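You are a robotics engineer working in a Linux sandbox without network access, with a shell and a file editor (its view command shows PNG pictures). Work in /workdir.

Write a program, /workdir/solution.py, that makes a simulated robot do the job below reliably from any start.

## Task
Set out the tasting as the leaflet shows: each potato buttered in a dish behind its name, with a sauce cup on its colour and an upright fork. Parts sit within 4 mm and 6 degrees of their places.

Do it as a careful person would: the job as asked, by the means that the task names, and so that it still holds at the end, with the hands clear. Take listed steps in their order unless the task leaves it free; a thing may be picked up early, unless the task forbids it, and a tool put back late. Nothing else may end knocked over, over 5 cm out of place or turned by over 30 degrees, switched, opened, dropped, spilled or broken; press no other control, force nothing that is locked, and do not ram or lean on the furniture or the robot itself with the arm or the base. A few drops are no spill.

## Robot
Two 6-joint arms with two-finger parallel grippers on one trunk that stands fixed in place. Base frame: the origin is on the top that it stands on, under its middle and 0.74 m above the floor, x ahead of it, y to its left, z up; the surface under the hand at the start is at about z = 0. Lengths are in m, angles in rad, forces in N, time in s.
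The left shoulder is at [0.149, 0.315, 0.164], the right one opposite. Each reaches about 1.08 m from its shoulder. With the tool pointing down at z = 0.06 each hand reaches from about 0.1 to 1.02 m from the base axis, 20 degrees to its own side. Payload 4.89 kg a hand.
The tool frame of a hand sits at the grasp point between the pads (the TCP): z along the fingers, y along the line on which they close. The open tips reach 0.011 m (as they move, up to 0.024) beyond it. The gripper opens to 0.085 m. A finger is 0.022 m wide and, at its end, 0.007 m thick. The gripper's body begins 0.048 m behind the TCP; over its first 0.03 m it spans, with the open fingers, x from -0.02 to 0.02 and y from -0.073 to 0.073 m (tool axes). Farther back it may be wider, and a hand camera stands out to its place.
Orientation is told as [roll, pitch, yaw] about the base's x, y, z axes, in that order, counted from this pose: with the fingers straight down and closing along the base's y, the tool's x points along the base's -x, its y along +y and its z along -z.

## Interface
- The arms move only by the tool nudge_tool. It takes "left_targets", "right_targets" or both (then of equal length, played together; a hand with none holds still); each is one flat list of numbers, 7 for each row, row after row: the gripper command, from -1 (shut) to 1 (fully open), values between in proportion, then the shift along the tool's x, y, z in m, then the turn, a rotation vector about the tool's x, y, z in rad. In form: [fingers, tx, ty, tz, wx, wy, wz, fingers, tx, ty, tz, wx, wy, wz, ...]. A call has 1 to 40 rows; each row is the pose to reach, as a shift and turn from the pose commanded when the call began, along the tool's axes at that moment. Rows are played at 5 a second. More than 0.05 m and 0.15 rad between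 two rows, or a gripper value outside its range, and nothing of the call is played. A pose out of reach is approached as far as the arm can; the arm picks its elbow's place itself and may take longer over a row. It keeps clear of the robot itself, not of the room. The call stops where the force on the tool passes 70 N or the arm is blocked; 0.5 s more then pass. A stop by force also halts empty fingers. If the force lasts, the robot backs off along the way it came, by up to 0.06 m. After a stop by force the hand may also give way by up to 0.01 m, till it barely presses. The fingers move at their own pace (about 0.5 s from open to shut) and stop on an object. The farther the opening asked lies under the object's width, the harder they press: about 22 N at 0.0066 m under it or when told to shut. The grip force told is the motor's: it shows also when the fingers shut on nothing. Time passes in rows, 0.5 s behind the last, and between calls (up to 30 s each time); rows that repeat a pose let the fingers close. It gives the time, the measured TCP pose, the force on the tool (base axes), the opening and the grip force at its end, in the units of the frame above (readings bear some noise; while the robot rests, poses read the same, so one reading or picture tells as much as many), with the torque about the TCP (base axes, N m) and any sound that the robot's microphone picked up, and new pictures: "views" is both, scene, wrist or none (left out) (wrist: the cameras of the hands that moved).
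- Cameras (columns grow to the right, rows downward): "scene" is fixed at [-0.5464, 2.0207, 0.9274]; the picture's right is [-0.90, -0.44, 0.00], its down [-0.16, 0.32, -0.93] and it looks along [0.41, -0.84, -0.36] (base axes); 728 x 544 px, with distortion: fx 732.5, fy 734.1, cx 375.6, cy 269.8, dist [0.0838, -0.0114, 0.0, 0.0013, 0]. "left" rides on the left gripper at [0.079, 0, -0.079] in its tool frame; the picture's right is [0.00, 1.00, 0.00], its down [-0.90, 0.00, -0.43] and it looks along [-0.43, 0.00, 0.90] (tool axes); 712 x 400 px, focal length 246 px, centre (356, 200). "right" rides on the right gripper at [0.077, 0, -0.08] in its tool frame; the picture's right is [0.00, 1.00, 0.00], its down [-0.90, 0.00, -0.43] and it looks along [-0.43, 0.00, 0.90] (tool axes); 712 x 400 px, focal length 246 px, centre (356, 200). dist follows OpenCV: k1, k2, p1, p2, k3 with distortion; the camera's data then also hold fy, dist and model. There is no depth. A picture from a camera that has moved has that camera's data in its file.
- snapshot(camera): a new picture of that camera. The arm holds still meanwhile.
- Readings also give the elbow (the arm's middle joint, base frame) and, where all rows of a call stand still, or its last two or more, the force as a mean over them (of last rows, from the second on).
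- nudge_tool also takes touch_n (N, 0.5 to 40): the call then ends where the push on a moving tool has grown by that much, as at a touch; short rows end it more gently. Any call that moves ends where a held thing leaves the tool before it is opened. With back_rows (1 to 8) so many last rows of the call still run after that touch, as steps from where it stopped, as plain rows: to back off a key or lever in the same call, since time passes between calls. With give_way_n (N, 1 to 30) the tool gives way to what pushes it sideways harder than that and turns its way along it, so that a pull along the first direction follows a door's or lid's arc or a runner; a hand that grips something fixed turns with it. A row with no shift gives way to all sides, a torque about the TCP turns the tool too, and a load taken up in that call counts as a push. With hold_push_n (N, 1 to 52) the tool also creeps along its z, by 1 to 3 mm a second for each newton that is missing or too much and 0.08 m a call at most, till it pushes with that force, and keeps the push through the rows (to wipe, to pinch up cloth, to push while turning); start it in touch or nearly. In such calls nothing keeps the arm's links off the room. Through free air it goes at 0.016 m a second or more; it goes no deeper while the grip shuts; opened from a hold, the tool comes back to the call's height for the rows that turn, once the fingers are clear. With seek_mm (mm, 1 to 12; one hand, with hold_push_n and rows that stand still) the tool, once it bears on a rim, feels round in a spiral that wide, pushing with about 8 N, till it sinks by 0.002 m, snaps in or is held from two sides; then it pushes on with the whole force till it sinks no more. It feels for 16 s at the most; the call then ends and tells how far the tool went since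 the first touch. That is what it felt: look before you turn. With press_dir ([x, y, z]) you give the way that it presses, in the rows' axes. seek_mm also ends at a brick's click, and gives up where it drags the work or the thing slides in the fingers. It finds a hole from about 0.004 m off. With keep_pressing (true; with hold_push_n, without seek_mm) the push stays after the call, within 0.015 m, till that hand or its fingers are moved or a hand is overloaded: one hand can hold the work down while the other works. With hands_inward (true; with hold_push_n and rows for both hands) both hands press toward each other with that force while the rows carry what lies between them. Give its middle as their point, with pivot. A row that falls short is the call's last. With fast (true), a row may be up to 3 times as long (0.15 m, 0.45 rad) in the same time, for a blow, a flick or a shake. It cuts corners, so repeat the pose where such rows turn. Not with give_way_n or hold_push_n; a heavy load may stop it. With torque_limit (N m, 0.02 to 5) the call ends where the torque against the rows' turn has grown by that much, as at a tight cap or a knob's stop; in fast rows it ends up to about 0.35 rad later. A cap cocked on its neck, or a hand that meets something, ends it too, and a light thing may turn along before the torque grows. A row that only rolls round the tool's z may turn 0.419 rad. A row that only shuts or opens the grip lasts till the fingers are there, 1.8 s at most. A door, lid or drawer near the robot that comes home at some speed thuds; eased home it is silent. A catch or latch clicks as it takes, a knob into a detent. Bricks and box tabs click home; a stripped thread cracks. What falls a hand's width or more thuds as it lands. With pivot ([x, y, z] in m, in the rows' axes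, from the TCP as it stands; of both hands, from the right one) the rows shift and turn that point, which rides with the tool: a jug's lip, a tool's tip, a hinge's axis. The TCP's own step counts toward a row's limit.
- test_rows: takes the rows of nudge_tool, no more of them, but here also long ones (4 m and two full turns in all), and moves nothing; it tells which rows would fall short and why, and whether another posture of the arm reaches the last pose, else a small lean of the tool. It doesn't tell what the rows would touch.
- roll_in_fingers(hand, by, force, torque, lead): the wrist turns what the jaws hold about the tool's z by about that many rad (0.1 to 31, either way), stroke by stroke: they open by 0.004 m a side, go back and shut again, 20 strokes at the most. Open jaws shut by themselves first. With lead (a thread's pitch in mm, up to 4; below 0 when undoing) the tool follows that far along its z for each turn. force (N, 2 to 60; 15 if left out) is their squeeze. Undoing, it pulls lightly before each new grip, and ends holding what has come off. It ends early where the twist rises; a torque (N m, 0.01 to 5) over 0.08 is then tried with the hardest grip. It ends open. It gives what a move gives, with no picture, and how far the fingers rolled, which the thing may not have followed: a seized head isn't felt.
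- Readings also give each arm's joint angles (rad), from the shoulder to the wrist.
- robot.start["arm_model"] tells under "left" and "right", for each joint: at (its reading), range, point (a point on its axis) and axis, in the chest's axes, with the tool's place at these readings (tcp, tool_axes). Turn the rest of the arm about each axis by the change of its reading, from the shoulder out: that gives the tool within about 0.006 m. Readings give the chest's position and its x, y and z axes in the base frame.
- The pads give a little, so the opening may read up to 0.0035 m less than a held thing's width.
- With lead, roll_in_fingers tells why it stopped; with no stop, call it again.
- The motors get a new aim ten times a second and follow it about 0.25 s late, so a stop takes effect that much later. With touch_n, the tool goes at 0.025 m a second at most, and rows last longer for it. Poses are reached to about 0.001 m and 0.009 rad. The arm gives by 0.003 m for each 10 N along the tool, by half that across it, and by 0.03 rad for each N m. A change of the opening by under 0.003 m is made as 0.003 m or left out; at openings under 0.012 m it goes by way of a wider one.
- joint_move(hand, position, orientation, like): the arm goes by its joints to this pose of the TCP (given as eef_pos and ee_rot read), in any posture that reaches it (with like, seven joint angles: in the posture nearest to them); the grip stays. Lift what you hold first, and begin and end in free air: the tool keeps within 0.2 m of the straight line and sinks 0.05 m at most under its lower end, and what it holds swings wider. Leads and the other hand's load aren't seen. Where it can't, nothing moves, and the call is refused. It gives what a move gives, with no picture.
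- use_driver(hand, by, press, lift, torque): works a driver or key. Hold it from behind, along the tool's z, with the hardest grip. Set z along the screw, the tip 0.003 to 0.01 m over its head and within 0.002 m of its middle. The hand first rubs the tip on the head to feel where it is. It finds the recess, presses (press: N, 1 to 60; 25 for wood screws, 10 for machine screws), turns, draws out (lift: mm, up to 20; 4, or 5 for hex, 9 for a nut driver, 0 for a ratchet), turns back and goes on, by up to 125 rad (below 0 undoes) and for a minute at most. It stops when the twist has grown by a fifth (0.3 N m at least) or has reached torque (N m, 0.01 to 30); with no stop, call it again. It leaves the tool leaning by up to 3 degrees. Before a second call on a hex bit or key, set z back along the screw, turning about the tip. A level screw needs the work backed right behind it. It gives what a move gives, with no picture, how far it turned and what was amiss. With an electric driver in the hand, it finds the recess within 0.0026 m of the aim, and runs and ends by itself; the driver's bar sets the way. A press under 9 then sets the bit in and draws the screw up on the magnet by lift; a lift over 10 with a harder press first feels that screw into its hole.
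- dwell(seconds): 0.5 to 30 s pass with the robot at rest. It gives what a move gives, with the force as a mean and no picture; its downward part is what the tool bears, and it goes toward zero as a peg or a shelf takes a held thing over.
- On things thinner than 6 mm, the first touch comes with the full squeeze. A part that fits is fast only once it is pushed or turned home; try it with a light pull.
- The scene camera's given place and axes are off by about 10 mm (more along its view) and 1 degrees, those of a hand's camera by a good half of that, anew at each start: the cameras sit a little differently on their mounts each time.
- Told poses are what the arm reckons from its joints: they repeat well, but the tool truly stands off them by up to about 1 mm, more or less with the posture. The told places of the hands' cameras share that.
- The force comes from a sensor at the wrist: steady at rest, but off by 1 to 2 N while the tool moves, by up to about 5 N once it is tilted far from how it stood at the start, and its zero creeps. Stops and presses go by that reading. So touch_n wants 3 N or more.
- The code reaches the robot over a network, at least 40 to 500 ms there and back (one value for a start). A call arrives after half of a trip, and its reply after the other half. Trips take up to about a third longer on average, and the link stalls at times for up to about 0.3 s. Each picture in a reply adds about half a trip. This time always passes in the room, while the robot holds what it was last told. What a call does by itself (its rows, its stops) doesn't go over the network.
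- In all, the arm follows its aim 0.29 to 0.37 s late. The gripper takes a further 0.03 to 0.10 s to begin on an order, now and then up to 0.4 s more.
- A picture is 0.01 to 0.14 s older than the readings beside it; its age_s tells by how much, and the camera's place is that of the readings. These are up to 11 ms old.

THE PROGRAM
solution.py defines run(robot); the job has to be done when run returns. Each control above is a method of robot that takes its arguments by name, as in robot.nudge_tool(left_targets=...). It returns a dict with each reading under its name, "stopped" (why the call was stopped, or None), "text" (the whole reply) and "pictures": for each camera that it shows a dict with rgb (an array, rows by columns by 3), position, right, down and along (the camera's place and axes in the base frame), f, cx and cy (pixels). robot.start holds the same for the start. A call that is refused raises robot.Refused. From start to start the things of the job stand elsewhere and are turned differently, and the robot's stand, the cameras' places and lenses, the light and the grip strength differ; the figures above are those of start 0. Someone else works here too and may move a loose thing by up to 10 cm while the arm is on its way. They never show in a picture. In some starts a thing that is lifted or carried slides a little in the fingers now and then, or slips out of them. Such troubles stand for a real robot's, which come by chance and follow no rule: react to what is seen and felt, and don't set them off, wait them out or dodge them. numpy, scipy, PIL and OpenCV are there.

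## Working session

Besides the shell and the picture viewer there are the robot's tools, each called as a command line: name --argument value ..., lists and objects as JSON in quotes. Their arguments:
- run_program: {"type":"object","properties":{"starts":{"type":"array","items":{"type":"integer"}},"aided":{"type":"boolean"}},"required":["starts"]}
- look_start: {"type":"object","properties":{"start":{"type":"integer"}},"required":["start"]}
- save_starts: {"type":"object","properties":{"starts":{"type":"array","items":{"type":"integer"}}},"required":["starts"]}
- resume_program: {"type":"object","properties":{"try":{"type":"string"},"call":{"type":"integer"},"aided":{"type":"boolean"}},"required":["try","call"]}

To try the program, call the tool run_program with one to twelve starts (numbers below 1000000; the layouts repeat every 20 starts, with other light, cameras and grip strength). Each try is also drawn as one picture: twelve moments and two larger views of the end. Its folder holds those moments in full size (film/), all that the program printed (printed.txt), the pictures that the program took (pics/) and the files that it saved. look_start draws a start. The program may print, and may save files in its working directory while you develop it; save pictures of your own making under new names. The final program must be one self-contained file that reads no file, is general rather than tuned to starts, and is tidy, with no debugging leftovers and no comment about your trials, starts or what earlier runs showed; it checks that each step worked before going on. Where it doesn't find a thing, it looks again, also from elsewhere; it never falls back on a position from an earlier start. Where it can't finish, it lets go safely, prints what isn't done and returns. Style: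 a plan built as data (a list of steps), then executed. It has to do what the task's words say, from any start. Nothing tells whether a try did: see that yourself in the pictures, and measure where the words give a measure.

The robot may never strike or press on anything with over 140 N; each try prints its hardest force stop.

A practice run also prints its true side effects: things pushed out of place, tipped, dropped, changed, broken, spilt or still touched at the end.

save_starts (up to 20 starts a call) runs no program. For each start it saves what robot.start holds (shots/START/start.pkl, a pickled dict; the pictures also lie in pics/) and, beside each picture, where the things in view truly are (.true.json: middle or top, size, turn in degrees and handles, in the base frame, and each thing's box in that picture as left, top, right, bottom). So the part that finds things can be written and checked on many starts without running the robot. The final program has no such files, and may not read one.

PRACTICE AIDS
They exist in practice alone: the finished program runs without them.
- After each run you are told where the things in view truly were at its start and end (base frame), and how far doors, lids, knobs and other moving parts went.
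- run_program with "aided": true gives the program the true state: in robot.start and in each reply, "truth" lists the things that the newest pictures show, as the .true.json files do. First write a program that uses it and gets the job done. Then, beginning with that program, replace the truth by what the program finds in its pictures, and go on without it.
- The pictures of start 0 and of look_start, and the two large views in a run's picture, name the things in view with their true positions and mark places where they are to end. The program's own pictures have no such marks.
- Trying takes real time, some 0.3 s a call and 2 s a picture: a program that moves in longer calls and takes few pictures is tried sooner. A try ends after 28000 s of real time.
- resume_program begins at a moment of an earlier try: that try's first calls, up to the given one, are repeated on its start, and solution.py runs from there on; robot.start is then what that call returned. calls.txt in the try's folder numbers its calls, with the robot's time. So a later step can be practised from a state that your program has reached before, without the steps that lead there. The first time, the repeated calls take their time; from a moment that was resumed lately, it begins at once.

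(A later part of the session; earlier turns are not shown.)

```bash
cd /workdir && cat src/c_vision.py
```

```text
# ---------------------------------------------------------------------------- pictures

DIRECTIONS = 12


def sample(image, pixels):
    """The image's values at these places, of any array shape; zero outside."""
    grid = pixels.reshape(len(pixels), -1, 2).astype(np.float32)
    values = cv2.remap(image, grid, None, cv2.INTER_LINEAR)
    return values.reshape(pixels.shape[:-1] + image.shape[2:])


def direction_index(normals):
    angle = np.arctan2(normals[:, 1], normals[:, 0])
    return np.round(angle / np.pi * DIRECTIONS).astype(int) % DIRECTIONS


@dataclass
class Camera:
    """What is learnt about a hand's camera: how it sits on its mount, and its white."""
    mount: np.ndarray = field(default_factory=frame)
    white: np.ndarray = field(default_factory=lambda: np.ones(3))


class View:
    """One picture of a hand's camera."""

    def __init__(self, picture, camera, tool, opening, origin):
        self.rgb = np.asarray(picture["rgb"], np.float32) / 255
        self.camera, self.tool, self.opening = camera, tool, opening
        self.focal = picture["f"]
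        self.centre = np.array([picture["cx"], picture["cy"]]) - 0.5
        axes = np.array([picture["right"], picture["down"], picture["along"]]).T
        self.told = origin @ frame(picture["position"], Rotation.from_matrix(axes).as_rotvec())
        self.likenesses = {}

    @property
    def pose(self):
        return self.told @ self.camera.mount

    @property
    def eye(self):
        return self.pose[:3, 3]

    def project(self, points):
        pose = self.pose
        local = (points - pose[:3, 3]) @ pose[:3, :3]
        return local[..., :2] / np.maximum(local[..., 2:], 0.005) * self.focal + self.centre

    def on_level(self, pixel, z):
        """Where the ray through a pixel meets the level z."""
        ray = self.pose[:3, :3] @ np.r_[(pixel - self.centre) / self.focal, 1]
        return self.eye + ray * (z - self.eye[2]) / ray[2]

    def mask(self, bodies, grow=0):
        """One where any of these convex point sets shows, grown by some pixels."""
        mask = np.zeros(self.rgb.shape[:2], np.float32)
        for points in bodies:
            hull = cv2.convexHull(self.project(points).round().astype(np.int32))
            cv2.fillConvexPoly(mask, hull, 1.0)
        return cv2.dilate(mask, np.ones((2 * grow + 1,) * 2, np.uint8))

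    def free(self, covers=()):
        """One where neither the fingers nor these bodies are in the way."""
        hand = [apply(self.tool, piece) for piece in finger_pieces(self.opening)]
        free = 1 - self.mask(hand + list(covers), grow=3)
        free[:3] = free[-3:] = free[:, :3] = free[:, -3:] = 0
        return free

    def likeness(self, colour):
        """How well each pixel fits a named colour, from 0 to 1."""
        if colour not in self.likenesses:
            balanced = cv2.GaussianBlur(self.rgb, (0, 0), 1.0) / self.camera.white
            hue, saturation, value = cv2.split(
                cv2.cvtColor(balanced.astype(np.float32), cv2.COLOR_RGB2HSV))
            first, last, least, most = COLOURS[colour]
            off = abs((hue - (first + last) / 2 + 180) % 360 - 180) - (last - first) / 2
            pale = np.maximum(least - saturation, saturation - most)
            self.likenesses[colour] = (np.clip(1 - off / 6, 0, 1) * np.clip(1 - pale / 0.1, 0, 1)
                                       * np.clip(value / 0.06, 0, 1))
        return self.likenesses[colour]

    @cached_property
    def slopes(self):
        """The colour's change to the right and downward, without that of soft shading."""
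        lab = cv2.cvtColor(self.rgb, cv2.COLOR_RGB2Lab)
        sharp = cv2.GaussianBlur(lab, (0, 0), 0.8) - cv2.GaussianBlur(lab, (0, 0), 5.0)
        return (cv2.Sobel(sharp, -1, 1, 0, scale=1 / 8), cv2.Sobel(sharp, -1, 0, 1, scale=1 / 8))

    @cached_property
    def grain(self):
        return max(float(np.median(np.linalg.norm(self.slopes[0], axis=2))), 0.15)

    def edge_strength(self, right, down, normal_x, normal_y):
        """How much more these slopes run along the normal than across it, in grains."""
        along = np.linalg.norm(right * normal_x + down * normal_y, axis=-1)
        across = np.linalg.norm(down * normal_x - right * normal_y, axis=-1)
        return np.maximum(along - 1.5 * across, 0) / self.grain

    @cached_property
    def edge_maps(self):
        """For each direction, how surely an edge runs that way near each pixel."""
        maps = []
        for angle in np.arange(DIRECTIONS) * np.pi / DIRECTIONS:
            strength = self.edge_strength(*self.slopes, float(np.cos(angle)), float(np.sin(angle)))
            sure = cv2.GaussianBlur(sureness(strength), (0, 0), 0.8)
            maps.append(cv2.dilate(sure, np.ones((3, 3), np.uint8)))
        return np.array(maps)

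    def nearest_edges(self, pixels, normals, reach):
        """Along each normal: how far off the best edge within reach is, and how sure it is."""
        steps = np.arange(-reach - 0.5, reach + 0.75, 0.5)
        sideways = (normals @ [[0, 1], [-1, 0]])[:, None, None] * np.array([[-1.2], [0], [1.2]])
        grid = (pixels[:, None] + normals[:, None] * steps[:, None])[:, :, None] + sideways
        right, down = (sample(slope, grid).mean(2) for slope in self.slopes)
        normal_x, normal_y = normals.T[:, :, None, None]
        slope = np.linalg.norm(right * normal_x + down * normal_y, axis=2)
        before, here, after = slope[:, :-2], slope[:, 1:-1], slope[:, 2:]
        peaks = (here >= before) & (here > after)
        strength = self.edge_strength(right, down, normal_x, normal_y)[:, 1:-1] * peaks
        best = (np.sqrt(strength) * np.exp(-(steps[1:-1] / reach) ** 2)).argmax(1)
        pick = np.arange(len(pixels)), best
        bend = np.minimum((before - 2 * here + after)[pick], -1e-6)
        offsets = steps[1:-1][best] + np.clip(0.25 * (before - after)[pick] / bend, -0.25, 0.25)
        return offsets, sureness(strength[pick])


def sureness(strength):
    return strength ** 2 / (strength ** 2 + 2.0)


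# ---------------------------------------------------------------------------- fitting


def align(trace, spreads, reaches):
    """Finds the parameters that lay a model's edges on those in the pictures.

    trace(parameters) yields, for each picture, the view, the edge points' normals and a
    function that gives their pixels for any parameters. The parameters are expected to lie
    about `spreads` from zero; `reaches` is how far each round looks, in pixels.
    """
    spreads = np.asarray(spreads, float)
    scaled = np.zeros(len(spreads))
    for reach in reaches:
        now = scaled * spreads
        slopes, offsets, weights = [], [], []
        for view, normals, pixels_at in trace(now):
            if len(normals):
                pixels = pixels_at(now)
                offset, sure = view.nearest_edges(pixels, normals, reach)
                slopes.append(np.array([((pixels_at(now + nudge) - pixels) * normals).sum(1)
                                        for nudge in np.diag(spreads) / 100]).T * 100)
                offsets.append(offset)
                weights.append(sure)
        if not slopes:
            break
        slopes, offsets, weights = (np.concatenate(v) for v in (slopes, offsets, weights))
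        change = np.zeros(len(spreads))
        for tolerance in reach * np.array([1, 0.5, 0.3, 0.25]):
            trust = weights / (1 + ((offsets - slopes @ change) / tolerance) ** 2) ** 2
            weighted = slopes.T * trust
            change = np.linalg.solve(weighted @ slopes + np.eye(len(spreads)),
                                     weighted @ offsets - scaled)
        scaled += change
    return scaled * spreads


def fit(body, pose, sights, spreads, axes=None, reaches=(5, 4, 3, 2, 2)):
    """Refines a body's pose in (view, free mask) pairs: three shifts, then three turns."""
    pivot = frame(apply(pose, body.middle), (0, 0, 0) if axes is None else turn_of(axes))
    local = inverse(pivot) @ pose

    def moved(change):
        return pivot @ frame(change[:3], change[3:]) @ local

    def trace(change):
        for view, free in sights:
            points, normals = body.edges(view, moved(change), 80)
            seen = sample(free, view.project(apply(moved(change), points))) > 0.99
            yield view, normals[seen], lambda c: view.project(apply(moved(c), points[seen]))

    return moved(align(trace, spreads, reaches))


def skin_points(body, view, pose, count):
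    """Points of the body that show just inside its outline."""
    return apply(pose, body.middle + (body.outline(view, pose, count)[0] - body.middle) * 0.85)


def showing(body, pose, view, free):
    """The share of the body's outline that is in plain view."""
    return sample(free, view.project(apply(pose, body.outline(view, pose, 40)[0]))).mean()


def agreement(body, colour, pose, view, free):
    """How well a picture bears out a body of this colour at this pose, from 0 to 1."""
    points, normals = body.edges(view, pose, 80)
    pixels = view.project(apply(pose, points))
    seen = sample(free, pixels) > 0.99
    if seen.mean() < 0.25:
        return 0.0
    offsets, sure = view.nearest_edges(pixels[seen], normals[seen], 2.5)
    edges = np.mean(sure * np.exp(-(offsets / 1.5) ** 2))
    skin = view.project(skin_points(body, view, pose, 40))
    tint = np.average(sample(view.likeness(colour), skin), weights=sample(free, skin) + 1e-6)
    return float(edges * min(1.0, tint / 0.6) * min(1.0, 0.6 + 0.6 * seen.mean()))


def lookup(image, pixels, *layer):
    columns = np.clip(pixels[..., 0].round().astype(int), 0, image.shape[-1] - 1)
    rows = np.clip(pixels[..., 1].round().astype(int), 0, image.shape[-2] - 1)
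    return image[(*layer, rows, columns)]


TILE = 0.03
SHIFTS = box(*[np.linspace(-TILE / 2, TILE / 2, 17)] * 2, [0])


def slide(body, colour, guess, view, free):
    """Slides a guessed pose over the tile round it; gives the best score and its pose."""
    points, normals = body.edges(view, guess, 32)
    pixels = view.project(apply(guess, points) + SHIFTS[:, None])
    seen = lookup(free, pixels)
    edges = (lookup(view.edge_maps, pixels, direction_index(normals)) * seen).sum(1)
    skin = view.project(skin_points(body, view, guess, 12) + SHIFTS[:, None])
    bare = lookup(free, skin)
    tint = (lookup(view.likeness(colour), skin) * bare).sum(1) / (bare.sum(1) + 0.5)
    scores = edges / np.maximum(seen.sum(1), 0.75 * len(points)) * np.minimum(1, tint / 0.6)
    return scores.max(), shifted(guess, SHIFTS[scores.argmax()])


def cut_agreement(pose, view, free):
    """How well the paler part of a potato lies where its cut would show, from -1 to 1."""
    whole = view.mask([skin_points(POTATO.body, view, pose, 40)]) * free > 0
    cut = view.mask([apply(pose, POTATO_CUT)])[whole]
    if apply(inverse(pose), view.eye)[2] < POTATO_CUT[0, 2] or not 0 < cut.sum() < len(cut):
        return 0.0
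    return np.corrcoef(cut, view.rgb.min(2)[whole])[0, 1]


def fork_spin(view, pose):
    """How far a fork, seen end on, is turned from this pose; zero unless its tines glint."""
    metal = view.rgb.min(2)
    glint = np.maximum(cv2.GaussianBlur(metal, (0, 0), 1) - cv2.GaussianBlur(metal, (0, 0), 3), 0)
    shifts = box(*[np.linspace(-0.002, 0.002, 41)] * 2, [0])

    def brightness(spin):
        tips = apply(pose @ upright(0, 0, 0, spin), TINE_TIPS) + shifts[:, None]
        return np.sqrt(sample(glint, view.project(tips)).prod(1).max())

    spin = max(np.linspace(-np.pi / 2, np.pi / 2, 361), key=brightness)
    return spin if brightness(spin) > 0.17 else 0.0


def white_of(views):
    """The colour in which grey things, such as the pans and the leaflet, appear."""
    pixels = np.vstack([view.rgb[::3, ::3].reshape(-1, 3) for view in views])
    pixels = pixels[(pixels.max(1) > 0.3) & (pixels.max(1) < 0.92)]
    tints = pixels / pixels.max(1, keepdims=True)
    return np.median(tints[tints.min(1) >= np.quantile(tints.min(1), 0.75)], axis=0)


# ---------------------------------------------------------------------------- the board


def spot_middles(view, colour):
    """The middles, in pixels, of patches that could be the board's spot of this colour."""
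    patches = (view.likeness(colour) > 0.5).astype(np.uint8)
    _, _, stats, middles = cv2.connectedComponentsWithStats(
        cv2.morphologyEx(patches, cv2.MORPH_OPEN, np.ones((3, 3), np.uint8)))
    for area, middle in zip(stats[1:, cv2.CC_STAT_AREA], middles[1:]):
        spot = view.project(view.on_level(middle, SPOT_Z) + ring(SPOT_RADIUS, SPOT_RADIUS, 0))
        if area > 60 and 0.5 * area < cv2.contourArea(spot.astype(np.float32)) < 2 * area:
            yield middle


def board_marks(view, board, free):
    """Points on the edges of the board's holes and spots that show, with their normals."""
    eye = apply(inverse(board), view.eye)
    points, tangents = [], []
    for y in COLUMNS:
        hole = ring(HOLE_RADIUS, HOLE_RADIUS, BOARD_TOP, count=20)
        spot = ring(SPOT_RADIUS, SPOT_RADIUS, SPOT_Z, count=28)
        sight = eye - [SPOT_X, y, 0] - spot
        at_top = spot + sight * (BOARD_TOP - SPOT_Z) / sight[:, 2:]
        spot = spot[np.linalg.norm(at_top[:, :2], axis=1) < WELL_RADIUS - 0.001]
        for x, circle in ((HOLE_X, hole), (SPOT_X, spot)):
            points.append(circle + [x, y, 0])
            tangents.append(np.cross([0, 0, 0.01], circle))
    points, tangents = np.vstack(points), np.vstack(tangents)
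    pixels = view.project(apply(board, points))
    normals = unit((view.project(apply(board, points + tangents)) - pixels) @ [[0, 1], [-1, 0]])
    seen = sample(free, pixels) > 0.99
    return points[seen], normals[seen]


def board_agreement(view, board, free):
    """How well a picture bears out the board's pose; None where too little of it shows."""
    points, normals = board_marks(view, board, free)
    if len(points) < 12:
        return None
    offsets, sure = view.nearest_edges(view.project(apply(board, points)), normals, 3)
    return float(np.mean(sure * np.exp(-(offsets / 2) ** 2)))


def fit_board(board, sights, spreads, reaches):
    """Refines the board's pose; six more spreads also refine the camera's mount."""
    camera = sights[0][0].camera
    mount = camera.mount

    def moved(change):
        if len(change) > 6:
            camera.mount = mount @ frame(change[6:9], change[9:])
        return board @ frame(change[:3], change[3:6])

    def trace(change):
        for view, free in sights:
            points, normals = board_marks(view, moved(change), free)
            yield view, normals, lambda c: view.project(apply(moved(c), points))

    return moved(align(trace, spreads, reaches))


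def spot_board(view, free):
    """The board as it appears in one picture, found by its green and pink spots, or None."""
    green_y, pink_y = (COLUMNS[SAUCES.index(colour)] for colour in ("green", "pink"))
    best, best_score = None, 0.5
    for pixels in itertools.product(spot_middles(view, "green"), spot_middles(view, "pink")):
        green, pink = (view.on_level(pixel, SPOT_Z) for pixel in pixels)
        scale = (green_y - pink_y) / np.linalg.norm(green - pink)
        if not 0.8 < scale < 1.25:
            continue
        yaw = np.arctan2(pink[0] - green[0], green[1] - pink[1])
        for size, turn in itertools.product((scale, 1.0), (0, -0.04, 0.04)):
            guess = (upright(*(view.eye + (green - view.eye) * size), yaw + turn)
                     @ frame((-SPOT_X, -green_y, -SPOT_Z)))
            board = fit_board(guess, [(view, free)], [0.01] * 3 + [0.02, 0.02, 0.05],
                              (8, 6, 4, 3, 2))
            score = board_agreement(view, board, free) or 0
            if score > best_score:
                best, best_score = board, score
    return best


def calibrate(views, boards):
    """Sets the camera's mount so that the board, as each view shows it, lies in one place."""
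    camera = views[0].camera
    corners = box((SPOT_X, HOLE_X), (COLUMNS[0], COLUMNS[-1]), [BOARD_TOP])
    seen = [view.project(apply(board, corners)) for view, board in zip(views, boards)]

    def misfit(values):
        camera.mount = frame(values[3:6], values[6:])
        points = apply(upright(*values[:2], 0, values[2]), corners)
        return np.r_[np.ravel([view.project(points) for view in views]) - np.ravel(seen),
                     values[3:] / 0.02]

    start = np.r_[boards[0][:2, 3], yaw_of(boards[0]), np.zeros(6)]
    values = least_squares(misfit, start, loss="soft_l1", x_scale=0.01).x
    camera.mount = frame(values[3:6], values[6:])
    spreads = [0.005, 0.005, 0, 0, 0, 0.02] + [0.005] * 3 + [0.02] * 3
    return fit_board(upright(*values[:2], 0, values[2]),
                     [(view, view.free()) for view in views], spreads, (4, 3, 2, 2, 2))
```

```bash
cd /workdir && cat src/d_arm.py src/e_world.py
```

```text
# ---------------------------------------------------------------------------- the arms

ROWS_PER_CALL, ROWS_PER_SECOND = 40, 5
GENTLE_SQUEEZE = 2.1


class Trouble(Exception):
    """A step did not go as it should."""


class Hopeless(Trouble):
    """Another try would not help."""


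class Arm:
    def __init__(self, robot, side):
        self.robot, self.side = robot, side
        self.base = np.array(robot.start["arm_model"][side]["point"][0][:2])
        self.camera = Camera()
        self.origin = frame()   # makes this arm's reckoning agree with the other's
        self.asked = WIDE_OPEN
        self.read(robot.start)

    def read(self, reply):
        turn = Rotation.from_euler("xyz", reply[f"{self.side}_ee_rot"]).as_rotvec()
        self.tool = self.origin @ frame(reply[f"{self.side}_eef_pos"], turn) @ tool_pose((0, 0, 0))
        self.opening = reply[f"{self.side}_opening"]
        self.squeeze = reply[f"{self.side}_grasp_force"]
        self.stopped = reply["stopped"]

    def correct(self, by):
        self.origin, self.tool = by @ self.origin, by @ self.tool

    def targets(self, steps):
        fingers = np.clip(2 * self.asked / WIDE_OPEN - 1, -1, 1)
        rows = [np.r_[fingers, step[:3, 3], turn_of(step)] for step in steps]
        return {f"{self.side}_targets": np.ravel(rows).tolist()}

    def nudge(self, steps, **options):
        try:
            self.read(self.robot.nudge_tool(**self.targets(steps), **options))
        except self.robot.Refused as refusal:
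            raise Trouble(f"a move was refused: {refusal}") from refusal

    def advance(self, *way, speed=0.2, **options):
        """Goes through these poses in straight lines; tells whether it got to the last."""
        poses = [pose for a, b in zip((self.tool, *way), way)
                 for pose in between(a, b, speed / ROWS_PER_SECOND, 0.13)] + [way[-1]]
        for first in range(0, len(poses), ROWS_PER_CALL):
            batch = poses[first:first + ROWS_PER_CALL]
            self.nudge(inverse(self.tool) @ batch, **options)
            miss = inverse(self.tool) @ batch[-1]
            if self.stopped or np.linalg.norm(np.r_[miss[:3, 3], 0.1 * turn_of(miss)]) > 0.008:
                return False
        return True

    def move(self, *way, **options):
        if not self.advance(*way, **options):
            raise Trouble(f"the {self.side} arm did not get there: {self.stopped or 'fell short'}")

    def feel_to(self, pose, speed, touch):
        """Goes toward a pose till it touches something; gives the height that is left."""
        self.advance(pose, speed=speed, touch_n=touch)
        return self.tool[2, 3] - pose[2, 3]

    def suits(self, tool):
        """Whether the wrist keeps off the arm's own base and off the table at this pose."""
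        wrist = apply(tool, (0, 0, -TO_WRIST))
        outward = wrist[:2] - self.base
        droop = 0.1 * np.sin(np.arctan2(tool[:2, 2] @ unit(outward), -tool[2, 2]))
        return np.linalg.norm(outward) > 0.255 and wrist[2] - max(droop, 0) > 0.11

    def unwound(self, stations):
        """These poses, with one more in each wide turn to lead the wrist the right way round."""
        facing = -0.6 * np.sign(self.base[1])
        poses = stations[:1]
        for a, b in zip(stations, stations[1:]):
            turn = wrapped(heading_of(b) - facing) - wrapped(heading_of(a) - facing)
            if abs(turn) > 2.5:
                poses.append(upright(*(a + b)[:3, 3] / 2, turn / 2) @ attitude_of(a))
            poses.append(b)
        return poses

    def reaches(self, *way):
        try:
            reply = self.robot.test_rows(**self.targets(inverse(self.tool) @ way))
        except self.robot.Refused:
            return False
        return "fall short" not in reply["text"]

    def set_fingers(self, opening):
        self.asked = min(opening, WIDE_OPEN)
        self.nudge([frame()])

    def clamp(self, width):
        """Shuts the fingers on a rigid thing, from close by so that it is not struck."""
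        self.set_fingers(width + 0.003)
        self.set_fingers(width - 0.006)

    def pinch(self, width):
        """Takes a soft thing with the jaws' shortest stroke, from just clear of it."""
        for clear in width + 0.0011 - 0.0003 * np.arange(10):
            if self.opening < clear + 0.003:
                self.set_fingers(clear + 0.0035)
            self.set_fingers(clear)
            before = self.opening
            for stroke in (0.0021, 0.0026):
                if self.opening > before - 0.0008 and self.squeeze < GENTLE_SQUEEZE / 2:
                    self.set_fingers(before - stroke)
            if self.squeeze >= GENTLE_SQUEEZE:
                return

    def holds(self, width):
        return self.squeeze > 0.6 and abs(self.opening - width) < 0.005

    def look(self):
        picture = self.robot.snapshot(camera=self.side)["pictures"][self.side]
        return View(picture, self.camera, self.tool, self.opening, self.origin)


# ---------------------------------------------------------------------------- what is where

SURE = 0.5
# The share of the allowed miss that is accepted at first, and when a thing is seen again.
NEAT, STILL_GOOD = 0.7, 0.9
TUMBLING = (0.004, 0.004, 0.003, 0.1, 0.1, 0.1)


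class World:
    def __init__(self, seats):
        self.things = [Thing(seat.kind, seat.colour) for seat in seats]
        self.board = None
        self.fixtures = {TABLE: frame()}
        self.pan_spots = []     # places on the pans' floors, well off their rims

    def others(self, thing=None):
        return [other for other in self.things if other is not thing and not other.lost]

    def on_board(self, point):
        return bool(np.all(abs(apply(inverse(self.board), point)[:2]) < BOARD.high[:2]))

    def seated(self, thing):
        if thing.lost or thing.seat is None:
            return False
        return thing.miss(thing.seat.pose(self.board)) < (STILL_GOOD if thing.placed else NEAT)

    def filled(self, seat):
        return any(thing.seat == seat and self.seated(thing) for thing in self.things)

    def load(self, thing):
        """A thing, and all that rides on it."""
        return [thing] + [other for other in self.others(thing)
                          if apart(other.pose, thing.pose) < 0.012
                          and other.middle[2] > thing.middle[2]]

    def move(self, thing, pose):
        motion = pose @ inverse(thing.pose)
        for moved in self.load(thing):
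            moved.pose = motion @ moved.pose

    def move_board(self, board):
        """Takes the board to be at a new pose, with all that is on it."""
        for thing in self.others():
            if self.on_board(thing.middle):
                thing.pose = board @ inverse(self.board) @ thing.pose
        self.board = self.fixtures[BOARD] = board
        self.fixtures.setdefault(LEAFLET, board)

    def find_rack(self):
        """The row of forks marks their rack, and they face across it."""
        forks = [thing for thing in self.others() if thing.kind is FORK]
        if len(forks) == len(COLUMNS) and not any(fork.seat for fork in forks):
            places = np.array([fork.pose[:2, 3] for fork in forks])
            slopes = [(b[0] - a[0]) / (a[1] - b[1]) for a, b in itertools.combinations(places, 2)]
            yaw = np.arctan(np.median(slopes))
            self.fixtures[RACK] = upright(*places.mean(0), 0, yaw)
            for fork, place in zip(forks, places):
                fork.pose = upright(*place, FORK.seat_z, yaw)

    def stopovers(self, thing):
        """Poses on a free spot in which to take a thing anew: upright, then as it lies."""
        def merit(spot):
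            room = min(np.linalg.norm(other.middle - spot) for other in self.others(thing))
            return min(room, 0.2) - 0.3 * np.linalg.norm(thing.middle - spot)

        for spot in sorted(self.pan_spots, key=merit)[-1:]:
            for attitude in (frame(), attitude_of(thing.pose)):
                points = apply(attitude, thing.kind.bulk.points)
                resting = shifted(attitude, -np.r_[points[:, :2].mean(0), points[:, 2].min()])
                yield [inverse(self.board) @ frame(spot) @ spin @ resting for spin in spins(6)]

    # ------------------------------------------------------------------------ keeping clear

    def gap(self, points, ignore=()):
        """How near these points come to anything."""
        obstacles = list(self.fixtures.items()) + [
            (thing.kind.bulk, thing.pose) for thing in self.others() if thing not in ignore]
        return min(solid.distance(apply(inverse(pose), points)) for solid, pose in obstacles)

    def route(self, stations, points, ignore=()):
        """Tool poses that lead by these stations, each leg high enough for the points."""
        way = []
        for ends in zip(stations, stations[1:]):
            lowest = max(end[2, 3] for end in ends)
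            for z in np.arange(lowest, max(lowest, 0.3) + 0.001, 0.01):
                start, end = (raised(end, z - end[2, 3]) for end in ends)
                if all(self.gap(apply(pose, points), ignore) > 0.012
                       for pose in between(start, end, 0.015, 0.1)):
                    break
            way += [start, end]
        return way + [stations[-1]]

    # ------------------------------------------------------------------------ seeing

    def sights(self, thing, middle, views):
        """Each view, with the part of it in which nothing hides a thing at this place."""
        def nearer(view):
            return [other.points for other in self.others(thing)
                    if np.linalg.norm(other.middle - view.eye) < np.linalg.norm(middle - view.eye)]

        return [(view, view.free(nearer(view))) for view in views]

    def refined(self, thing, pose, sights, spreads, axes=None):
        """The pose fitted to the pictures, and how well the best two of them bear it out."""
        body = thing.body(pose)
        pose = fit(body, pose, sights, spreads, axes)
        scores = sorted(agreement(body, thing.colour, pose, *sight) for sight in sights)
        return np.mean(scores[-2:]), pose

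    def locate(self, thing, views):
        """A thing's pose, if the pictures show it close to where it was; else None."""
        sights = self.sights(thing, thing.middle, views)
        body = thing.body(thing.pose)
        spin_unseen = thing.kind in (CUP, FORK) and lean_of(thing.pose) < 0.6
        spreads = [0.003, 0.003, 0, 0, 0, 0 if spin_unseen else 0.08]
        guesses = [thing.pose] + [slide(body, thing.colour, thing.pose, *sight)[1]
                                  for sight in sights]
        fits = [self.refined(thing, guess, sights, spreads) for guess in guesses]
        score, pose = max(fits, key=lambda item: item[0] - 15 * apart(item[1], thing.pose))
        return pose if score > thing.kind.sure and apart(pose, thing.pose) < 0.008 else None

    def track(self, thing, views):
        """Notes whether a thing is still there, and exactly where."""
        pose = self.locate(thing, views)
        thing.lost = pose is None
        if not thing.lost:
            thing.pose = pose
        return not thing.lost

    def bare(self, view):
        """The part of a picture in which neither the fingers nor any known thing shows."""
        return view.free([thing.points for thing in self.others()])

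    def marks_in_place(self, views):
        """Whether the board's holes and spots show where they were; None if too few show."""
        sights = [(view, self.bare(view)) for view in views]
        board = fit_board(self.board, sights, [0.0005, 0.0005, 0, 0, 0, 0.002], (3, 2))
        scores = [board_agreement(view, board, free) for view, free in sights]
        scores = [score for score in scores if score is not None]
        return max(scores) > 0.4 if scores else None

    def board_in_place(self, views):
        """The same, told by the things that were set out where enough of them show."""
        placed = [thing for thing in self.others()
                  if thing.placed and self.in_plain_view(thing, views)]
        if len(placed) < 3:
            return self.marks_in_place(views)
        poses = [(thing.pose, self.locate(thing, views)) for thing in placed]
        still = [old for old, new in poses if new is not None and apart(old, new) < 0.003]
        return len(still) >= len(placed) / 3

    def follow_board(self, views):
        """Where these pictures show the board elsewhere, takes it to be there."""
        if self.board_in_place(views) is not False:
            return
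        old, sights = self.board, [(view, self.bare(view)) for view in views]
        steps = np.arange(-0.09, 0.1, TILE)
        guesses = [slide(BOARD, "brown", old @ upright(x, y, 0, yaw), *sight)
                   for x, y, yaw in box(steps, steps, np.arange(-0.3, 0.3, 0.02))
                   for sight in sights]
        guesses.sort(key=itemgetter(0), reverse=True)
        boards = [fit(BOARD, guess, sights, [0.003, 0.003, 0, 0, 0, 0.015])
                  for _, guess in guesses[:24]]
        boards.sort(key=lambda pose: -sum(agreement(BOARD, "brown", pose, *s) for s in sights))
        for board in boards:
            self.move_board(board)
            self.move_board(fit_board(board, [(view, self.bare(view)) for view in views],
                                      [0.001, 0.001, 0, 0, 0, 0.005], (3, 2)))
            if self.board_in_place(views):
                return
        self.move_board(old)

    def in_plain_view(self, thing, views):
        """Whether these pictures show the thing's place well enough to miss it there."""
        good = sum(showing(thing.body(thing.pose), thing.pose, view, free) > 0.7
                   and unit(view.eye - thing.middle)[2] > 0.7
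                   for view, free in self.sights(thing, thing.middle, views))
        return good >= min(2, len(views))

    def review(self, things, views):
        """Checks those of these things whose places the pictures show; gives the missed ones."""
        return [thing for thing in things
                if self.in_plain_view(thing, views) and not self.track(thing, views)]

    def levels(self, thing, x, y):
        """The heights at which a thing may have come to rest near a place."""
        yield BOARD_TOP if self.on_board((x, y, 0)) else PAN_FLOOR
        if thing.pose is not None and thing.kind in (BUTTER, FORK):
            yield from {round(other.points[:, 2].max() - 0.005, 3) for other in self.others(thing)
                        if other.kind in (POTATO, CUP)
                        and np.linalg.norm(other.middle[:2] - (x, y)) < 0.045}

    def standing_poses(self, thing, x, y, z):
        """How a thing may stand at a place; one not yet seen lies roughly along its pan."""
        kind = thing.kind
        if kind is FORK:
            holder = self.board if z > PAN_FLOOR else self.fixtures.get(RACK, self.board)
            return [upright(x, y, FORK.seat_z, yaw_of(holder))]
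        half_turn = 0.31 if thing.pose is None else np.pi / kind.symmetry
        yaws = [0] if kind.round else np.arange(-half_turn, half_turn, 0.12)
        return [upright(x, y, z, yaw) for yaw in yaws]

    @staticmethod
    def fallen_poses(thing, x, y, z):
        body = thing.kind.lying
        fallen = frame(turn=(0, np.pi / 2 - (0.1 if thing.kind is CUP else 0), 0))
        along, lowest = apply(fallen, body.middle)[0], apply(fallen, body.points)[:, 2].min()
        return [upright(x, y, z, yaw) @ shifted(fallen, (-along, 0, -lowest))
                for yaw in np.arange(-np.pi, np.pi, 0.12)]

    def guesses(self, thing, view, place, poses):
        """For each tile round a place, that of the poses there which fits this picture best."""
        steps = np.arange(-0.21, 0.22, TILE)
        tiles = np.array([(x, y, z) for x, y, _ in box(place[0] + steps, place[1] + steps, [0])
                          for z in self.levels(thing, x, y)])
        for z in np.unique(tiles[:, 2]):
            waist = z + 0.6 * min(thing.kind.bulk.high[2], thing.kind.width)
            free = view.free([other.points for other in self.others(thing)
                              if other.points[:, 2].max() > waist])
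            tinted = cv2.dilate(cv2.blur(view.likeness(thing.colour) * free, (5, 5)),
                                np.ones((61, 61), np.uint8))
            level = tiles[tiles[:, 2] == z]
            for tile in level[sample(tinted, view.project(level + (0, 0, 0.02))) > 0.6]:
                yield max((slide(thing.body(guess), thing.colour, guess, view, free)
                           for guess in poses(thing, *tile)), key=itemgetter(0))

    def settled(self, thing, guess, views):
        """A guess fitted to all the pictures: level, unless they show it leaning."""
        sights = self.sights(thing, apply(guess, thing.kind.bulk.middle), views)
        if thing.pose is None:
            return self.refined(thing, guess, sights, [0.004, 0.004, 0.0005, 0, 0, 0.1])
        if thing.kind is FORK and lean_of(guess) < 0.6:
            return self.refined(thing, guess, sights, [0.004, 0.004, 0, 0, 0, 0])
        level = self.refined(thing, guess, sights, [0.004, 0.004, 0.003, 0, 0, 0.1])
        leaning = self.refined(thing, level[1], sights, TUMBLING)
        tipped = lean_of(inverse(level[1]) @ leaning[1]) > 0.07 and leaning[0] > level[0] + 0.03
        return leaning if tipped else level

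    def rolled(self, potato, views):
        """A potato's pose, rolled about its length as its outline and its cut show it."""
        sights = self.sights(potato, potato.middle, views)
        middle = POTATO.bulk.middle
        rolls = [potato.pose @ frame(middle, (roll, 0, 0)) @ frame(-middle)
                 for roll in np.linspace(-1.6, 1.6, 9)]
        fits = [self.refined(potato, guess, sights, TUMBLING) for guess in rolls]
        _, pose = max(fits, key=lambda item: item[0] + 0.3 * np.mean(
            [cut_agreement(item[1], *sight) for sight in sights]))
        return pose if lean_of(pose) > 0.25 else potato.pose

    def candidates(self, thing, views, place, poses):
        """Poses within reach of a place at which the pictures show such a thing, with scores."""
        guesses = [guess for view in views for guess in self.guesses(thing, view, place, poses)]
        guesses.sort(key=itemgetter(0), reverse=True)
        return [self.settled(thing, pose, views) for score, pose in guesses[:24] if score > 0.3]

    def has_room(self, kind, pose):
        """Whether nothing known is where the upper core of such a thing would be."""
        core = apply(pose, kind.bulk.middle + (kind.bulk.points - kind.bulk.middle) * 0.6)
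        core[:, 2] = np.maximum(core[:, 2], core[:, 2].mean() + 0.002)
        obstacles = [(LEAFLET, self.fixtures[LEAFLET])] + [
            (other.kind.bulk, other.pose) for other in self.others()
            if (other.kind, kind) != (DISH, BUTTER)]
        return all(solid.distance(apply(inverse(place), [*core, core.mean(0)])) > 0
                   for solid, place in obstacles)

    def claim(self, wanted, offers, views):
        """Gives the offered poses, the surest first, to the lost things of their sorts."""
        offers.sort(key=lambda offer: -offer[0] + 0.2 * (offer[2] == (CUP, "white")))
        for score, pose, (kind, colour) in offers:
            missing = [thing for thing in wanted
                       if thing.lost and (thing.kind, thing.colour) == (kind, colour)]
            stands = lean_of(pose) < 0.6
            needed = min(kind.sure + 0.14, SURE) if stands else SURE + 0.1
            if missing and score > needed and self.has_room(kind, pose):
                thing = min(missing, key=lambda t: 0 if t.pose is None else apart(t.pose, pose))
                thing.pose = turned_near(pose, 0, kind.symmetry) if stands else pose
                thing.lost = False
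                if kind is POTATO and thing.seat:
                    thing.pose = self.rolled(thing, views)

    def recognise(self, wanted, views, place):
        """Checks the known things, and looks for the wanted ones and all that were lost here."""
        if self.on_board(place):
            self.follow_board(views)
        self.review(self.others(), views)
        wanted = wanted + [thing for thing in self.things if thing.pose is not None
                           and np.linalg.norm(thing.middle - place) < 0.25]
        may_lie = [thing for thing in wanted if thing.kind.lying and thing.pose is not None]
        for things, poses in ((wanted, self.standing_poses), (may_lie, self.fallen_poses)):
            alike = {(thing.kind, thing.colour): thing for thing in things if thing.lost}
            offers = [(*offer, sort) for sort, thing in alike.items()
                      for offer in self.candidates(thing, views, place, poses)]
            self.claim(things, offers, views)
```

```bash
cd /workdir && cat src/f_grasps.py src/g_job.py src/h_plan.py
```

```text
# ---------------------------------------------------------------------------- grasps

SLOPES = np.arange(-0.45, 1.4, 0.15)
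RELEASE = 0.006
# How much wider than the thing the fingers open, how far they keep off others, and the cost.
LEEWAYS = ((0.016, 0.004, 0.0), (0.009, 0.002, 0.2), (0.005, 0.001, 0.6), (0.004, -0.001, 3.0))


@dataclass
class Grasp:
    cost: float
    hold: np.ndarray    # the tool in the thing's frame
    goal: np.ndarray    # the thing in the board's frame, once it is put down
    final: bool         # the goal is its seat
    width: float
    opening: float      # of the fingers on their way down
    margin: float       # that they keep from other things

    def resembles(self, other):
        return (self.opening == other.opening and abs(self.hold[:3, 1] @ other.hold[:3, 1]) > 0.8
                and apart(self.hold, other.hold) < 0.02)


def headroom(kind):
    """From how far above its grasp the hand comes down to such a thing."""
    return np.clip(kind.bulk.high[2], 0.06, 0.09)


def bite(room, tilt):
    """How far the pads may reach past their contact, with so much room under it."""
    return min(0.019, (room - PAD_HALF_WIDTH * abs(np.sin(tilt))) / max(np.cos(tilt), 0.1))


def pinches(kind):
    """Where the pads may close on a thing of this kind, with the width there and a cost."""
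    places = [(frame((0, 0, kind.grip_z)), kind.width, 0.0)]
    if kind.other_pinch:
        places.append((*kind.other_pinch, 1.0))
    sides = spins(24 if kind is FORK else kind.symmetry)
    return [(side @ place, width, cost) for place, width, cost in places for side in sides]


def grasps(thing, goals, final):
    """The ways to take a thing so that it can be put down in one of these poses, best first."""
    kind = thing.kind
    best_heading, best_slope = kind.hold if final else Kind.hold
    floor = kind.seat_z + kind.free_z if final else PAN_FLOOR + 0.003
    found = []
    for (place, width, pinch_cost), slope, goal in itertools.product(pinches(kind), SLOPES, goals):
        tilt = slope - slope_of(thing.pose @ place @ tool_pose((0, 0, 0)))
        hold = place @ tool_pose((0, 0, 0), 0, tilt)
        pick, put = thing.pose @ hold, goal @ hold
        if abs(pick[2, 1]) > 0.65 or not -0.55 < slope_of(put) < 1.4:
            continue
        depth = min(bite(pick[2, 3] - thing.points[:, 2].min() - 0.002, slope),
                    bite(put[2, 3] - floor, slope_of(put)))
        hold = hold @ frame((0, 0, depth - tip_length(width)))
        cost = (pinch_cost + abs(slope_of(put) - best_slope)
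                + 3 * abs(abs(pick[2, 1]) - abs(hold[2, 1])) + 200 * max(0.0, 0.002 - depth)
                + 0.4 * abs(wrapped(heading_of(put) - best_heading))
                + 0.3 * abs(wrapped(heading_of(pick) - best_heading)))
        found += [Grasp(cost + extra, hold, goal, final, width, min(width + slack, WIDE_OPEN),
                        margin) for slack, margin, extra in LEEWAYS]
    return sorted(found, key=lambda grasp: grasp.cost + sum(map(grasp.resembles, thing.blocked)))


# ---------------------------------------------------------------------------- the work

TRIES = 6
MOST_STOPOVERS = 2
HOVER = 0.026
CARRY_Z = 0.048
# How a thing may shift and turn in the tool's axes as the pads take it, and if it slides.
CENTRING = (0.0002, 0.0005, 0.0002, 0.002, 0.002, 0.01)
SLIDING = (0.003, 0.0005, 0.003, 0.005, 0.1, 0.01)
HOLE_SEARCH = [(0, 0, 0), *ring(0.0025, 0.002, 0, count=6), *box((-0.005, 0.005), [0], [0])]
PARKING = {"left": tool_pose((0.36, 0.68, 0.28)), "right": tool_pose((0.42, -0.44, 0.28))}
FIRST_LOOKS = [gaze((0.33, y, BOARD_TOP), 0, 0.3, 0.3) for y in (0.0, 0.12, -0.12, 0.24)]
CALIBRATION_GAZES = ((0, -0.2, 0.24), (1.57, 0.3, 0.26), (0, 0.3, 0.2), (-1.57, 0.3, 0.26))


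class Cook:
    def __init__(self, robot, seats):
        self.arms = {side: Arm(robot, side) for side in PARKING}
        self.world = World(seats)

    # ------------------------------------------------------------------------ getting about

    def way_to(self, arm, pose):
        """A way over all that stands about and round the robot itself; None if there is none."""
        hand = hand_points(max(arm.asked, arm.opening))
        hub = np.array([0.4, 0.25 * arm.base[1], 0])
        detour = [shifted(end, hub - end[:3, 3] * (1, 1, 0)) for end in (arm.tool, pose)]
        for via in ([], detour[:1], detour):
            way = self.world.route(arm.unwound([arm.tool, *via, pose]), hand)
            if arm.reaches(*way):
                return way
        return None

    def travel(self, arm, pose, opening=WIDE_OPEN):
        arm.asked = opening
        way = self.way_to(arm, pose)
        if way is None:
            raise Trouble(f"the {arm.side} arm finds no way")
        arm.move(*way)

    def park(self, arm):
        if apart(arm.tool, PARKING[arm.side]) > 0.02:
            self.travel(arm, PARKING[arm.side])

    def use(self, side):
        """This side's arm, once the other is out of its way."""
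        for arm in self.arms.values():
            if arm.side != side:
                self.park(arm)
        return self.arms[side]

    def sides_for(self, point):
        """Both sides, the handier one for this point first."""
        return sorted(self.arms, key=lambda side: abs(self.arms[side].base[1] - point[1])
                      + 2 * abs(self.arms[side].tool[1, 3] - point[1]))

    def clear_hands(self):
        for arm in self.arms.values():
            self.park(arm)

    # ------------------------------------------------------------------------ looking

    def views_from(self, arm, poses):
        """Yields a picture from each of these poses that the arm can get to."""
        for pose in poses:
            way = self.way_to(arm, pose)
            if way:
                arm.move(*way)
                yield arm.look()

    def sight_board(self, arm, poses):
        """Yields each picture from these poses that shows the board, with the board in it."""
        for view in self.views_from(arm, poses):
            board = spot_board(view, view.free())
            if board is not None:
                yield view, board

    def find_board(self, arm):
        for sighting in self.sight_board(arm, FIRST_LOOKS):
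            return sighting
        raise Trouble("the board was not found")

    def calibrate_camera(self, side):
        world, arm = self.world, self.use(side)
        first = self.find_board(arm)
        middle = np.r_[first[1][:2, 3], BOARD_TOP]
        more = list(self.sight_board(arm, [gaze(middle, *how) for how in CALIBRATION_GAZES]))
        if len(more) < 3:
            raise Trouble("the board showed in too few pictures")
        views, boards = zip(first, *more)
        board = calibrate(views, boards)
        if min(board_agreement(view, board, view.free()) or 0 for view in views) < SURE:
            raise Trouble("the pictures of the board do not agree")
        arm.camera.white = white_of(views)
        if world.board is not None and same_place(board, world.board):
            arm.correct(world.board @ inverse(board))
        else:
            world.move_board(board)

    def look_round(self, arm, place):
        """Pictures of a place from three sides."""
        tilt = np.clip(0.3 + 3.5 * (0.33 - place[0]), -0.3, 1.0)
        return list(self.views_from(arm, [
            gaze((place[0], place[1] + aside, 0.02), 0, tilt + more_tilt, 0.26)
            for aside, more_tilt in ((-0.07, 0), (0, 0.3), (0.07, 0))]))

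    def survey(self, wanted, place):
        """Notes what there is round a place."""
        arm = self.use(self.sides_for(place)[0])
        arm.asked = WIDE_OPEN
        views = self.look_round(arm, place)
        if views:
            self.world.recognise(wanted, views, place)
            self.world.find_rack()

    def find(self, things, near):
        """Looks round near a point, then all over the table, till these things are found."""
        world = self.world
        elsewhere = apply(world.board, box((-0.1, 0.07), (-0.4, -0.2, 0, 0.2, 0.4), [0]))
        for place in [near, *sorted(elsewhere, key=lambda p: np.linalg.norm(p - near))]:
            self.survey(things, place)
            if not any(thing.lost for thing in things):
                return
        raise Hopeless("not found: " + ", ".join(str(thing) for thing in things if thing.lost))

    def survey_pan(self, beside, kinds):
        world = self.world
        things = [thing for thing in world.things if thing.kind in kinds]
        self.find(things, np.r_[world.board[:2, 3] + (-0.02, beside), 0])
        world.pan_spots += [thing.pose[:3, 3] for thing in things if thing.kind in (DISH, POTATO)]

    # ------------------------------------------------------------------------ handling

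    def part_for(self, seat):
        """The thing that belongs in a seat: of like ones, the nearest to the board."""
        world = self.world
        for thing in world.things:
            if thing.seat == seat:
                return thing
        spare = [thing for thing in world.things if thing.seat is None
                 and (thing.kind, thing.colour) == (seat.kind, seat.colour)]
        thing = min(spare, key=lambda t: np.inf if t.lost else apart(t.pose, world.board))
        thing.seat = seat
        return thing

    def workable(self, thing, options):
        """Yields those of these grasps that keep off all else, each with an arm that reaches."""
        world, kind, load = self.world, thing.kind, self.world.load(thing)

        def clear(arm, grasp):
            pick, put = thing.pose @ grasp.hold, world.board @ grasp.goal @ grasp.hold
            wide, released = grasp.opening + 2 * grasp.margin, grasp.width + RELEASE
            return (arm.suits(pick) and arm.suits(put)
                    and kind.bulk.distance(apply(grasp.hold, HAND_BACK)) > 0.004
                    and world.gap(apply(pick, hand_points(wide)), load) > 0
                    and world.gap(apply(put, hand_points(released)), load) > 0)

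        for side in self.sides_for(thing.middle):
            for grasp in itertools.islice(filter(partial(clear, self.arms[side]), options), 40):
                arm = self.use(side)
                pick, put = thing.pose @ grasp.hold, world.board @ grasp.goal @ grasp.hold
                way = self.way_to(arm, raised(pick, headroom(kind)))
                if way and arm.reaches(*way, pick, *self.way_with(arm, thing, grasp), put,
                                       raised(put, headroom(kind))):
                    yield arm, grasp

    def choose_grasp(self, thing):
        """An arm and a grasp that take a thing to its seat, or else to a stopover."""
        plans = [(goals, False) for goals in self.world.stopovers(thing)]
        # Which way a fork faces only shows when it is taken standing.
        if thing.kind is not FORK or lean_of(thing.pose) < 0.6:
            seat = thing.seat.pose(frame())
            plans.insert(0, ([seat @ spin for spin in spins(thing.kind.symmetry)], True))
        for plan in plans:
            for choice in self.workable(thing, grasps(thing, *plan)):
                return choice
        raise Trouble(f"there is no way to take {thing}")

    def approach(self, arm, thing, grasp, neighbours):
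        """Brings the open fingers above a thing, and looks whether all is as it was."""
        world = self.world
        self.travel(arm, raised(thing.pose @ grasp.hold, headroom(thing.kind)), grasp.opening)
        view = arm.look()
        if not world.track(thing, [view]):
            raise Trouble(f"{thing} is not where it was")
        if world.review(neighbours, [view]):
            raise Trouble(f"something near {thing} is not where it was")

    def take(self, arm, thing, grasp):
        """Brings the fingers down round a thing, centres them on it and closes them."""
        if arm.feel_to(thing.pose @ grasp.hold, 0.016, 4) > 0.004:
            thing.blocked.append(grasp)
            raise Trouble(f"the hand met something on its way down to {thing}")
        if not self.world.track(thing, [arm.look()]):
            raise Trouble(f"{thing} is not between the fingers")
        arm.move(thing.pose @ grasp.hold, speed=0.02)
        (arm.pinch if thing.kind.soft else arm.clamp)(grasp.width)
        if not arm.holds(grasp.width):
            raise Trouble(f"the fingers got no hold of {thing}")

    def way_with(self, arm, thing, grasp):
        """The hand's way up with a thing and along its lane to just above its goal."""
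        world, kind, goal = self.world, thing.kind, grasp.goal
        from_y = np.clip(apply(inverse(world.board), thing.middle)[1], -0.19, 0.19)
        lane = [shifted(attitude_of(goal), (kind.lane_x, y, CARRY_Z)) for y in (from_y, goal[1, 3])
                if grasp.final and abs(from_y - goal[1, 3]) > 0.04]
        stations = [raised(thing.pose @ grasp.hold, max(CARRY_Z - thing.points[:, 2].min(), 0.02))]
        stations += [world.board @ pose @ grasp.hold for pose in (*lane, raised(goal, HOVER))]
        carried = apply(inverse(grasp.hold), kind.bulk.points)
        points = np.vstack([hand_points(grasp.width), carried])
        return stations[:1] + world.route(arm.unwound(stations), points, world.load(thing))

    def carry(self, arm, thing, grasp):
        """Takes a held thing to just above its goal; tells whether it got there."""
        lift, *way = self.way_with(arm, thing, grasp)
        arrived = arm.advance(lift, speed=0.03) and arm.advance(*way, speed=0.12)
        self.follow_hand(arm, thing, grasp)
        return arrived

    def follow_hand(self, arm, thing, grasp):
        """Notes where the hand has taken a thing, and makes sure that it still holds it."""
        self.world.move(thing, arm.tool @ inverse(grasp.hold))
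        if not arm.holds(grasp.width):
            raise Trouble(f"{thing} slipped out of the fingers")

    def check_spin(self, fork, grasp, view):
        """Notes how a fork has turned in the fingers; the hand makes up for a little of it."""
        spin = fork_spin(view, fork.pose)
        fork.pose = fork.pose @ upright(0, 0, 0, spin)
        grasp.hold = inverse(fork.pose) @ view.tool
        grasp.goal = grasp.goal @ upright(0, 0, 0, spin - np.clip(spin, -0.15, 0.15))

    def check_hold(self, thing, grasp, view):
        """Notes how a thing sits in the fingers: only centred by them, unless seen to have slid."""
        def fitted(guess, spreads):
            return self.world.refined(thing, guess, [(view, view.free())], spreads, view.tool)

        def extent(pose):
            pixels = view.project(apply(pose, thing.kind.bulk.points))
            return np.r_[pixels.min(0), pixels.max(0)]

        score, pose = fitted(thing.pose, CENTRING)
        slid_score, slid = max(
            (fitted(raised(shifted(thing.pose, view.tool[:3, 0] * along), up), SLIDING)
             for along in (0, -0.004, 0.004) for up in (0, -0.004, -0.008)), key=itemgetter(0))
        if (slid_score > score + 0.15 and abs(extent(slid) - extent(pose)).max() > 3.5
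                and slid[2, 3] < pose[2, 3] + 0.003):
            score, pose = slid_score, slid
        if score > SURE + 0.1:
            thing.pose, grasp.hold = pose, inverse(pose) @ view.tool

    def lower(self, arm, thing, grasp):
        """Lets a held thing down; a fork feels about for its hole. Tells whether it went in."""
        put = raised(self.world.board @ grasp.goal @ grasp.hold, 0.0004)
        if not (thing.kind is FORK and grasp.final):
            arm.move(raised(put, 0.014), speed=0.04)
            arm.feel_to(put, 0.005, 3)
            return True
        for offset in apply(upright(0, 0, 0, heading_of(put)), HOLE_SEARCH):
            arm.move(raised(arm.tool, 0.005), raised(shifted(put, offset), HOVER), speed=0.04)
            if arm.feel_to(shifted(put, offset), 0.005, 8) < 0.012 or not arm.holds(grasp.width):
                return True
        return False

    def deliver(self, arm, thing, grasp):
        """Brings a held thing to its goal, looking for the board again if it seems moved."""
        world = self.world
        for doubting in (True, True, False):
            if self.carry(arm, thing, grasp):
                view = arm.look()
                (self.check_spin if thing.kind is FORK else self.check_hold)(thing, grasp, view)
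                moved = doubting and world.marks_in_place([view]) is False
                if not moved and self.lower(arm, thing, grasp):
                    return
                world.follow_board(self.look_round(arm, world.board[:3, 3]))
                self.follow_hand(arm, thing, grasp)
        self.carry(arm, thing, grasp)
        arm.feel_to(raised(arm.tool, -thing.points[:, 2].min()), 0.005, 3)
        raise Trouble(f"{thing} did not go into its place and was put down")

    def let_go(self, arm, thing, grasp):
        if arm.opening < grasp.width + RELEASE / 2:
            arm.set_fingers(grasp.width + RELEASE)
        arm.move(raised(arm.tool, headroom(thing.kind)), speed=0.08)

    def transfer(self, thing, neighbours):
        """Takes a thing from where it is to its seat, or to a stopover on the way."""
        world = self.world
        arm, grasp = self.choose_grasp(thing)
        self.approach(arm, thing, grasp, neighbours)
        if world.seated(thing):
            return
        thing.placed = False
        try:
            self.take(arm, thing, grasp)
            self.deliver(arm, thing, grasp)
        finally:
            self.let_go(arm, thing, grasp)
        goal = world.board @ grasp.goal
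        world.move(thing, goal)
        if not world.track(thing, [arm.look()]) or thing.miss(goal) > NEAT:
            raise Trouble(f"{thing} is not seen where it was put")

    def set_out(self, seat):
        """Fills a seat, and first the one under it if need be."""
        world = self.world
        if seat.support:
            self.set_out(seat.support)
        thing = self.part_for(seat)
        neighbours = []
        if thing.lost:
            self.find([thing], world.board[:3, 3] if thing.pose is None else thing.middle)
        else:
            neighbours = [other for other in world.others(thing)
                          if other.seat is None and apart(other.pose, thing.pose) < 0.15]
        try:
            for _ in range(1 + MOST_STOPOVERS):
                if not world.seated(thing):
                    self.transfer(thing, neighbours)
        except Trouble:
            thing.lost = True
            raise
        thing.placed = world.seated(thing)
        if not thing.placed:
            raise Trouble(f"{thing} is not in its place yet")

    def inspect(self):
        """Looks the whole board over, so that what is out of place is known."""
        for x in (0.08, -0.02):
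            self.survey([], apply(self.world.board, (x, 0, 0)))


# ---------------------------------------------------------------------------- the plan


@dataclass(frozen=True)
class Step:
    title: str
    action: object
    arguments: tuple = ()
    vital: bool = False     # nothing more can be set out without it


# The leaflet's order. Each row is filled so that little is carried over what is in place.
LEFTWARD, RIGHTWARD = (3, 2, 1, 0), (0, 1, 2, 3)
ROWS = ((DISH, LEFTWARD), (POTATO, RIGHTWARD), (BUTTER, RIGHTWARD), (CUP, LEFTWARD),
        (FORK, LEFTWARD))
SEATS = [Seat(kind, column) for kind, columns in ROWS for column in columns]

PLAN = [
    Step("calibrating the right camera", Cook.calibrate_camera, ("right",), vital=True),
    Step("surveying the right pan", Cook.survey_pan, (-0.37, (POTATO, BUTTER, FORK))),
    Step("calibrating the left camera", Cook.calibrate_camera, ("left",), vital=True),
    Step("surveying the left pan", Cook.survey_pan, (0.35, (DISH, CUP))),
    *[Step(f"setting out {seat}", Cook.set_out, (seat,)) for seat in SEATS],
    Step("checking the board", Cook.inspect),
    *[Step(f"putting right {seat}", Cook.set_out, (seat,)) for seat in SEATS],
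]
ENDING = Step("clearing the hands", Cook.clear_hands)


def perform(cook, step):
    """Tries a step till it works; tells whether it did."""
    for _ in range(TRIES):
        try:
            step.action(cook, *step.arguments)
            return True
        except Trouble as trouble:
            print(f"{step.title}: {trouble}")
            if isinstance(trouble, Hopeless):
                break
    return False


def run(robot):
    cook = Cook(robot, SEATS)
    for step in PLAN:
        if not perform(cook, step) and step.vital:
            break
    undone = [str(seat) for seat in SEATS if not cook.world.filled(seat)]
    if not perform(cook, ENDING):
        undone.append(ENDING.title)
    print("Not done: " + "; ".join(undone) if undone else "The tasting is set out.")
```

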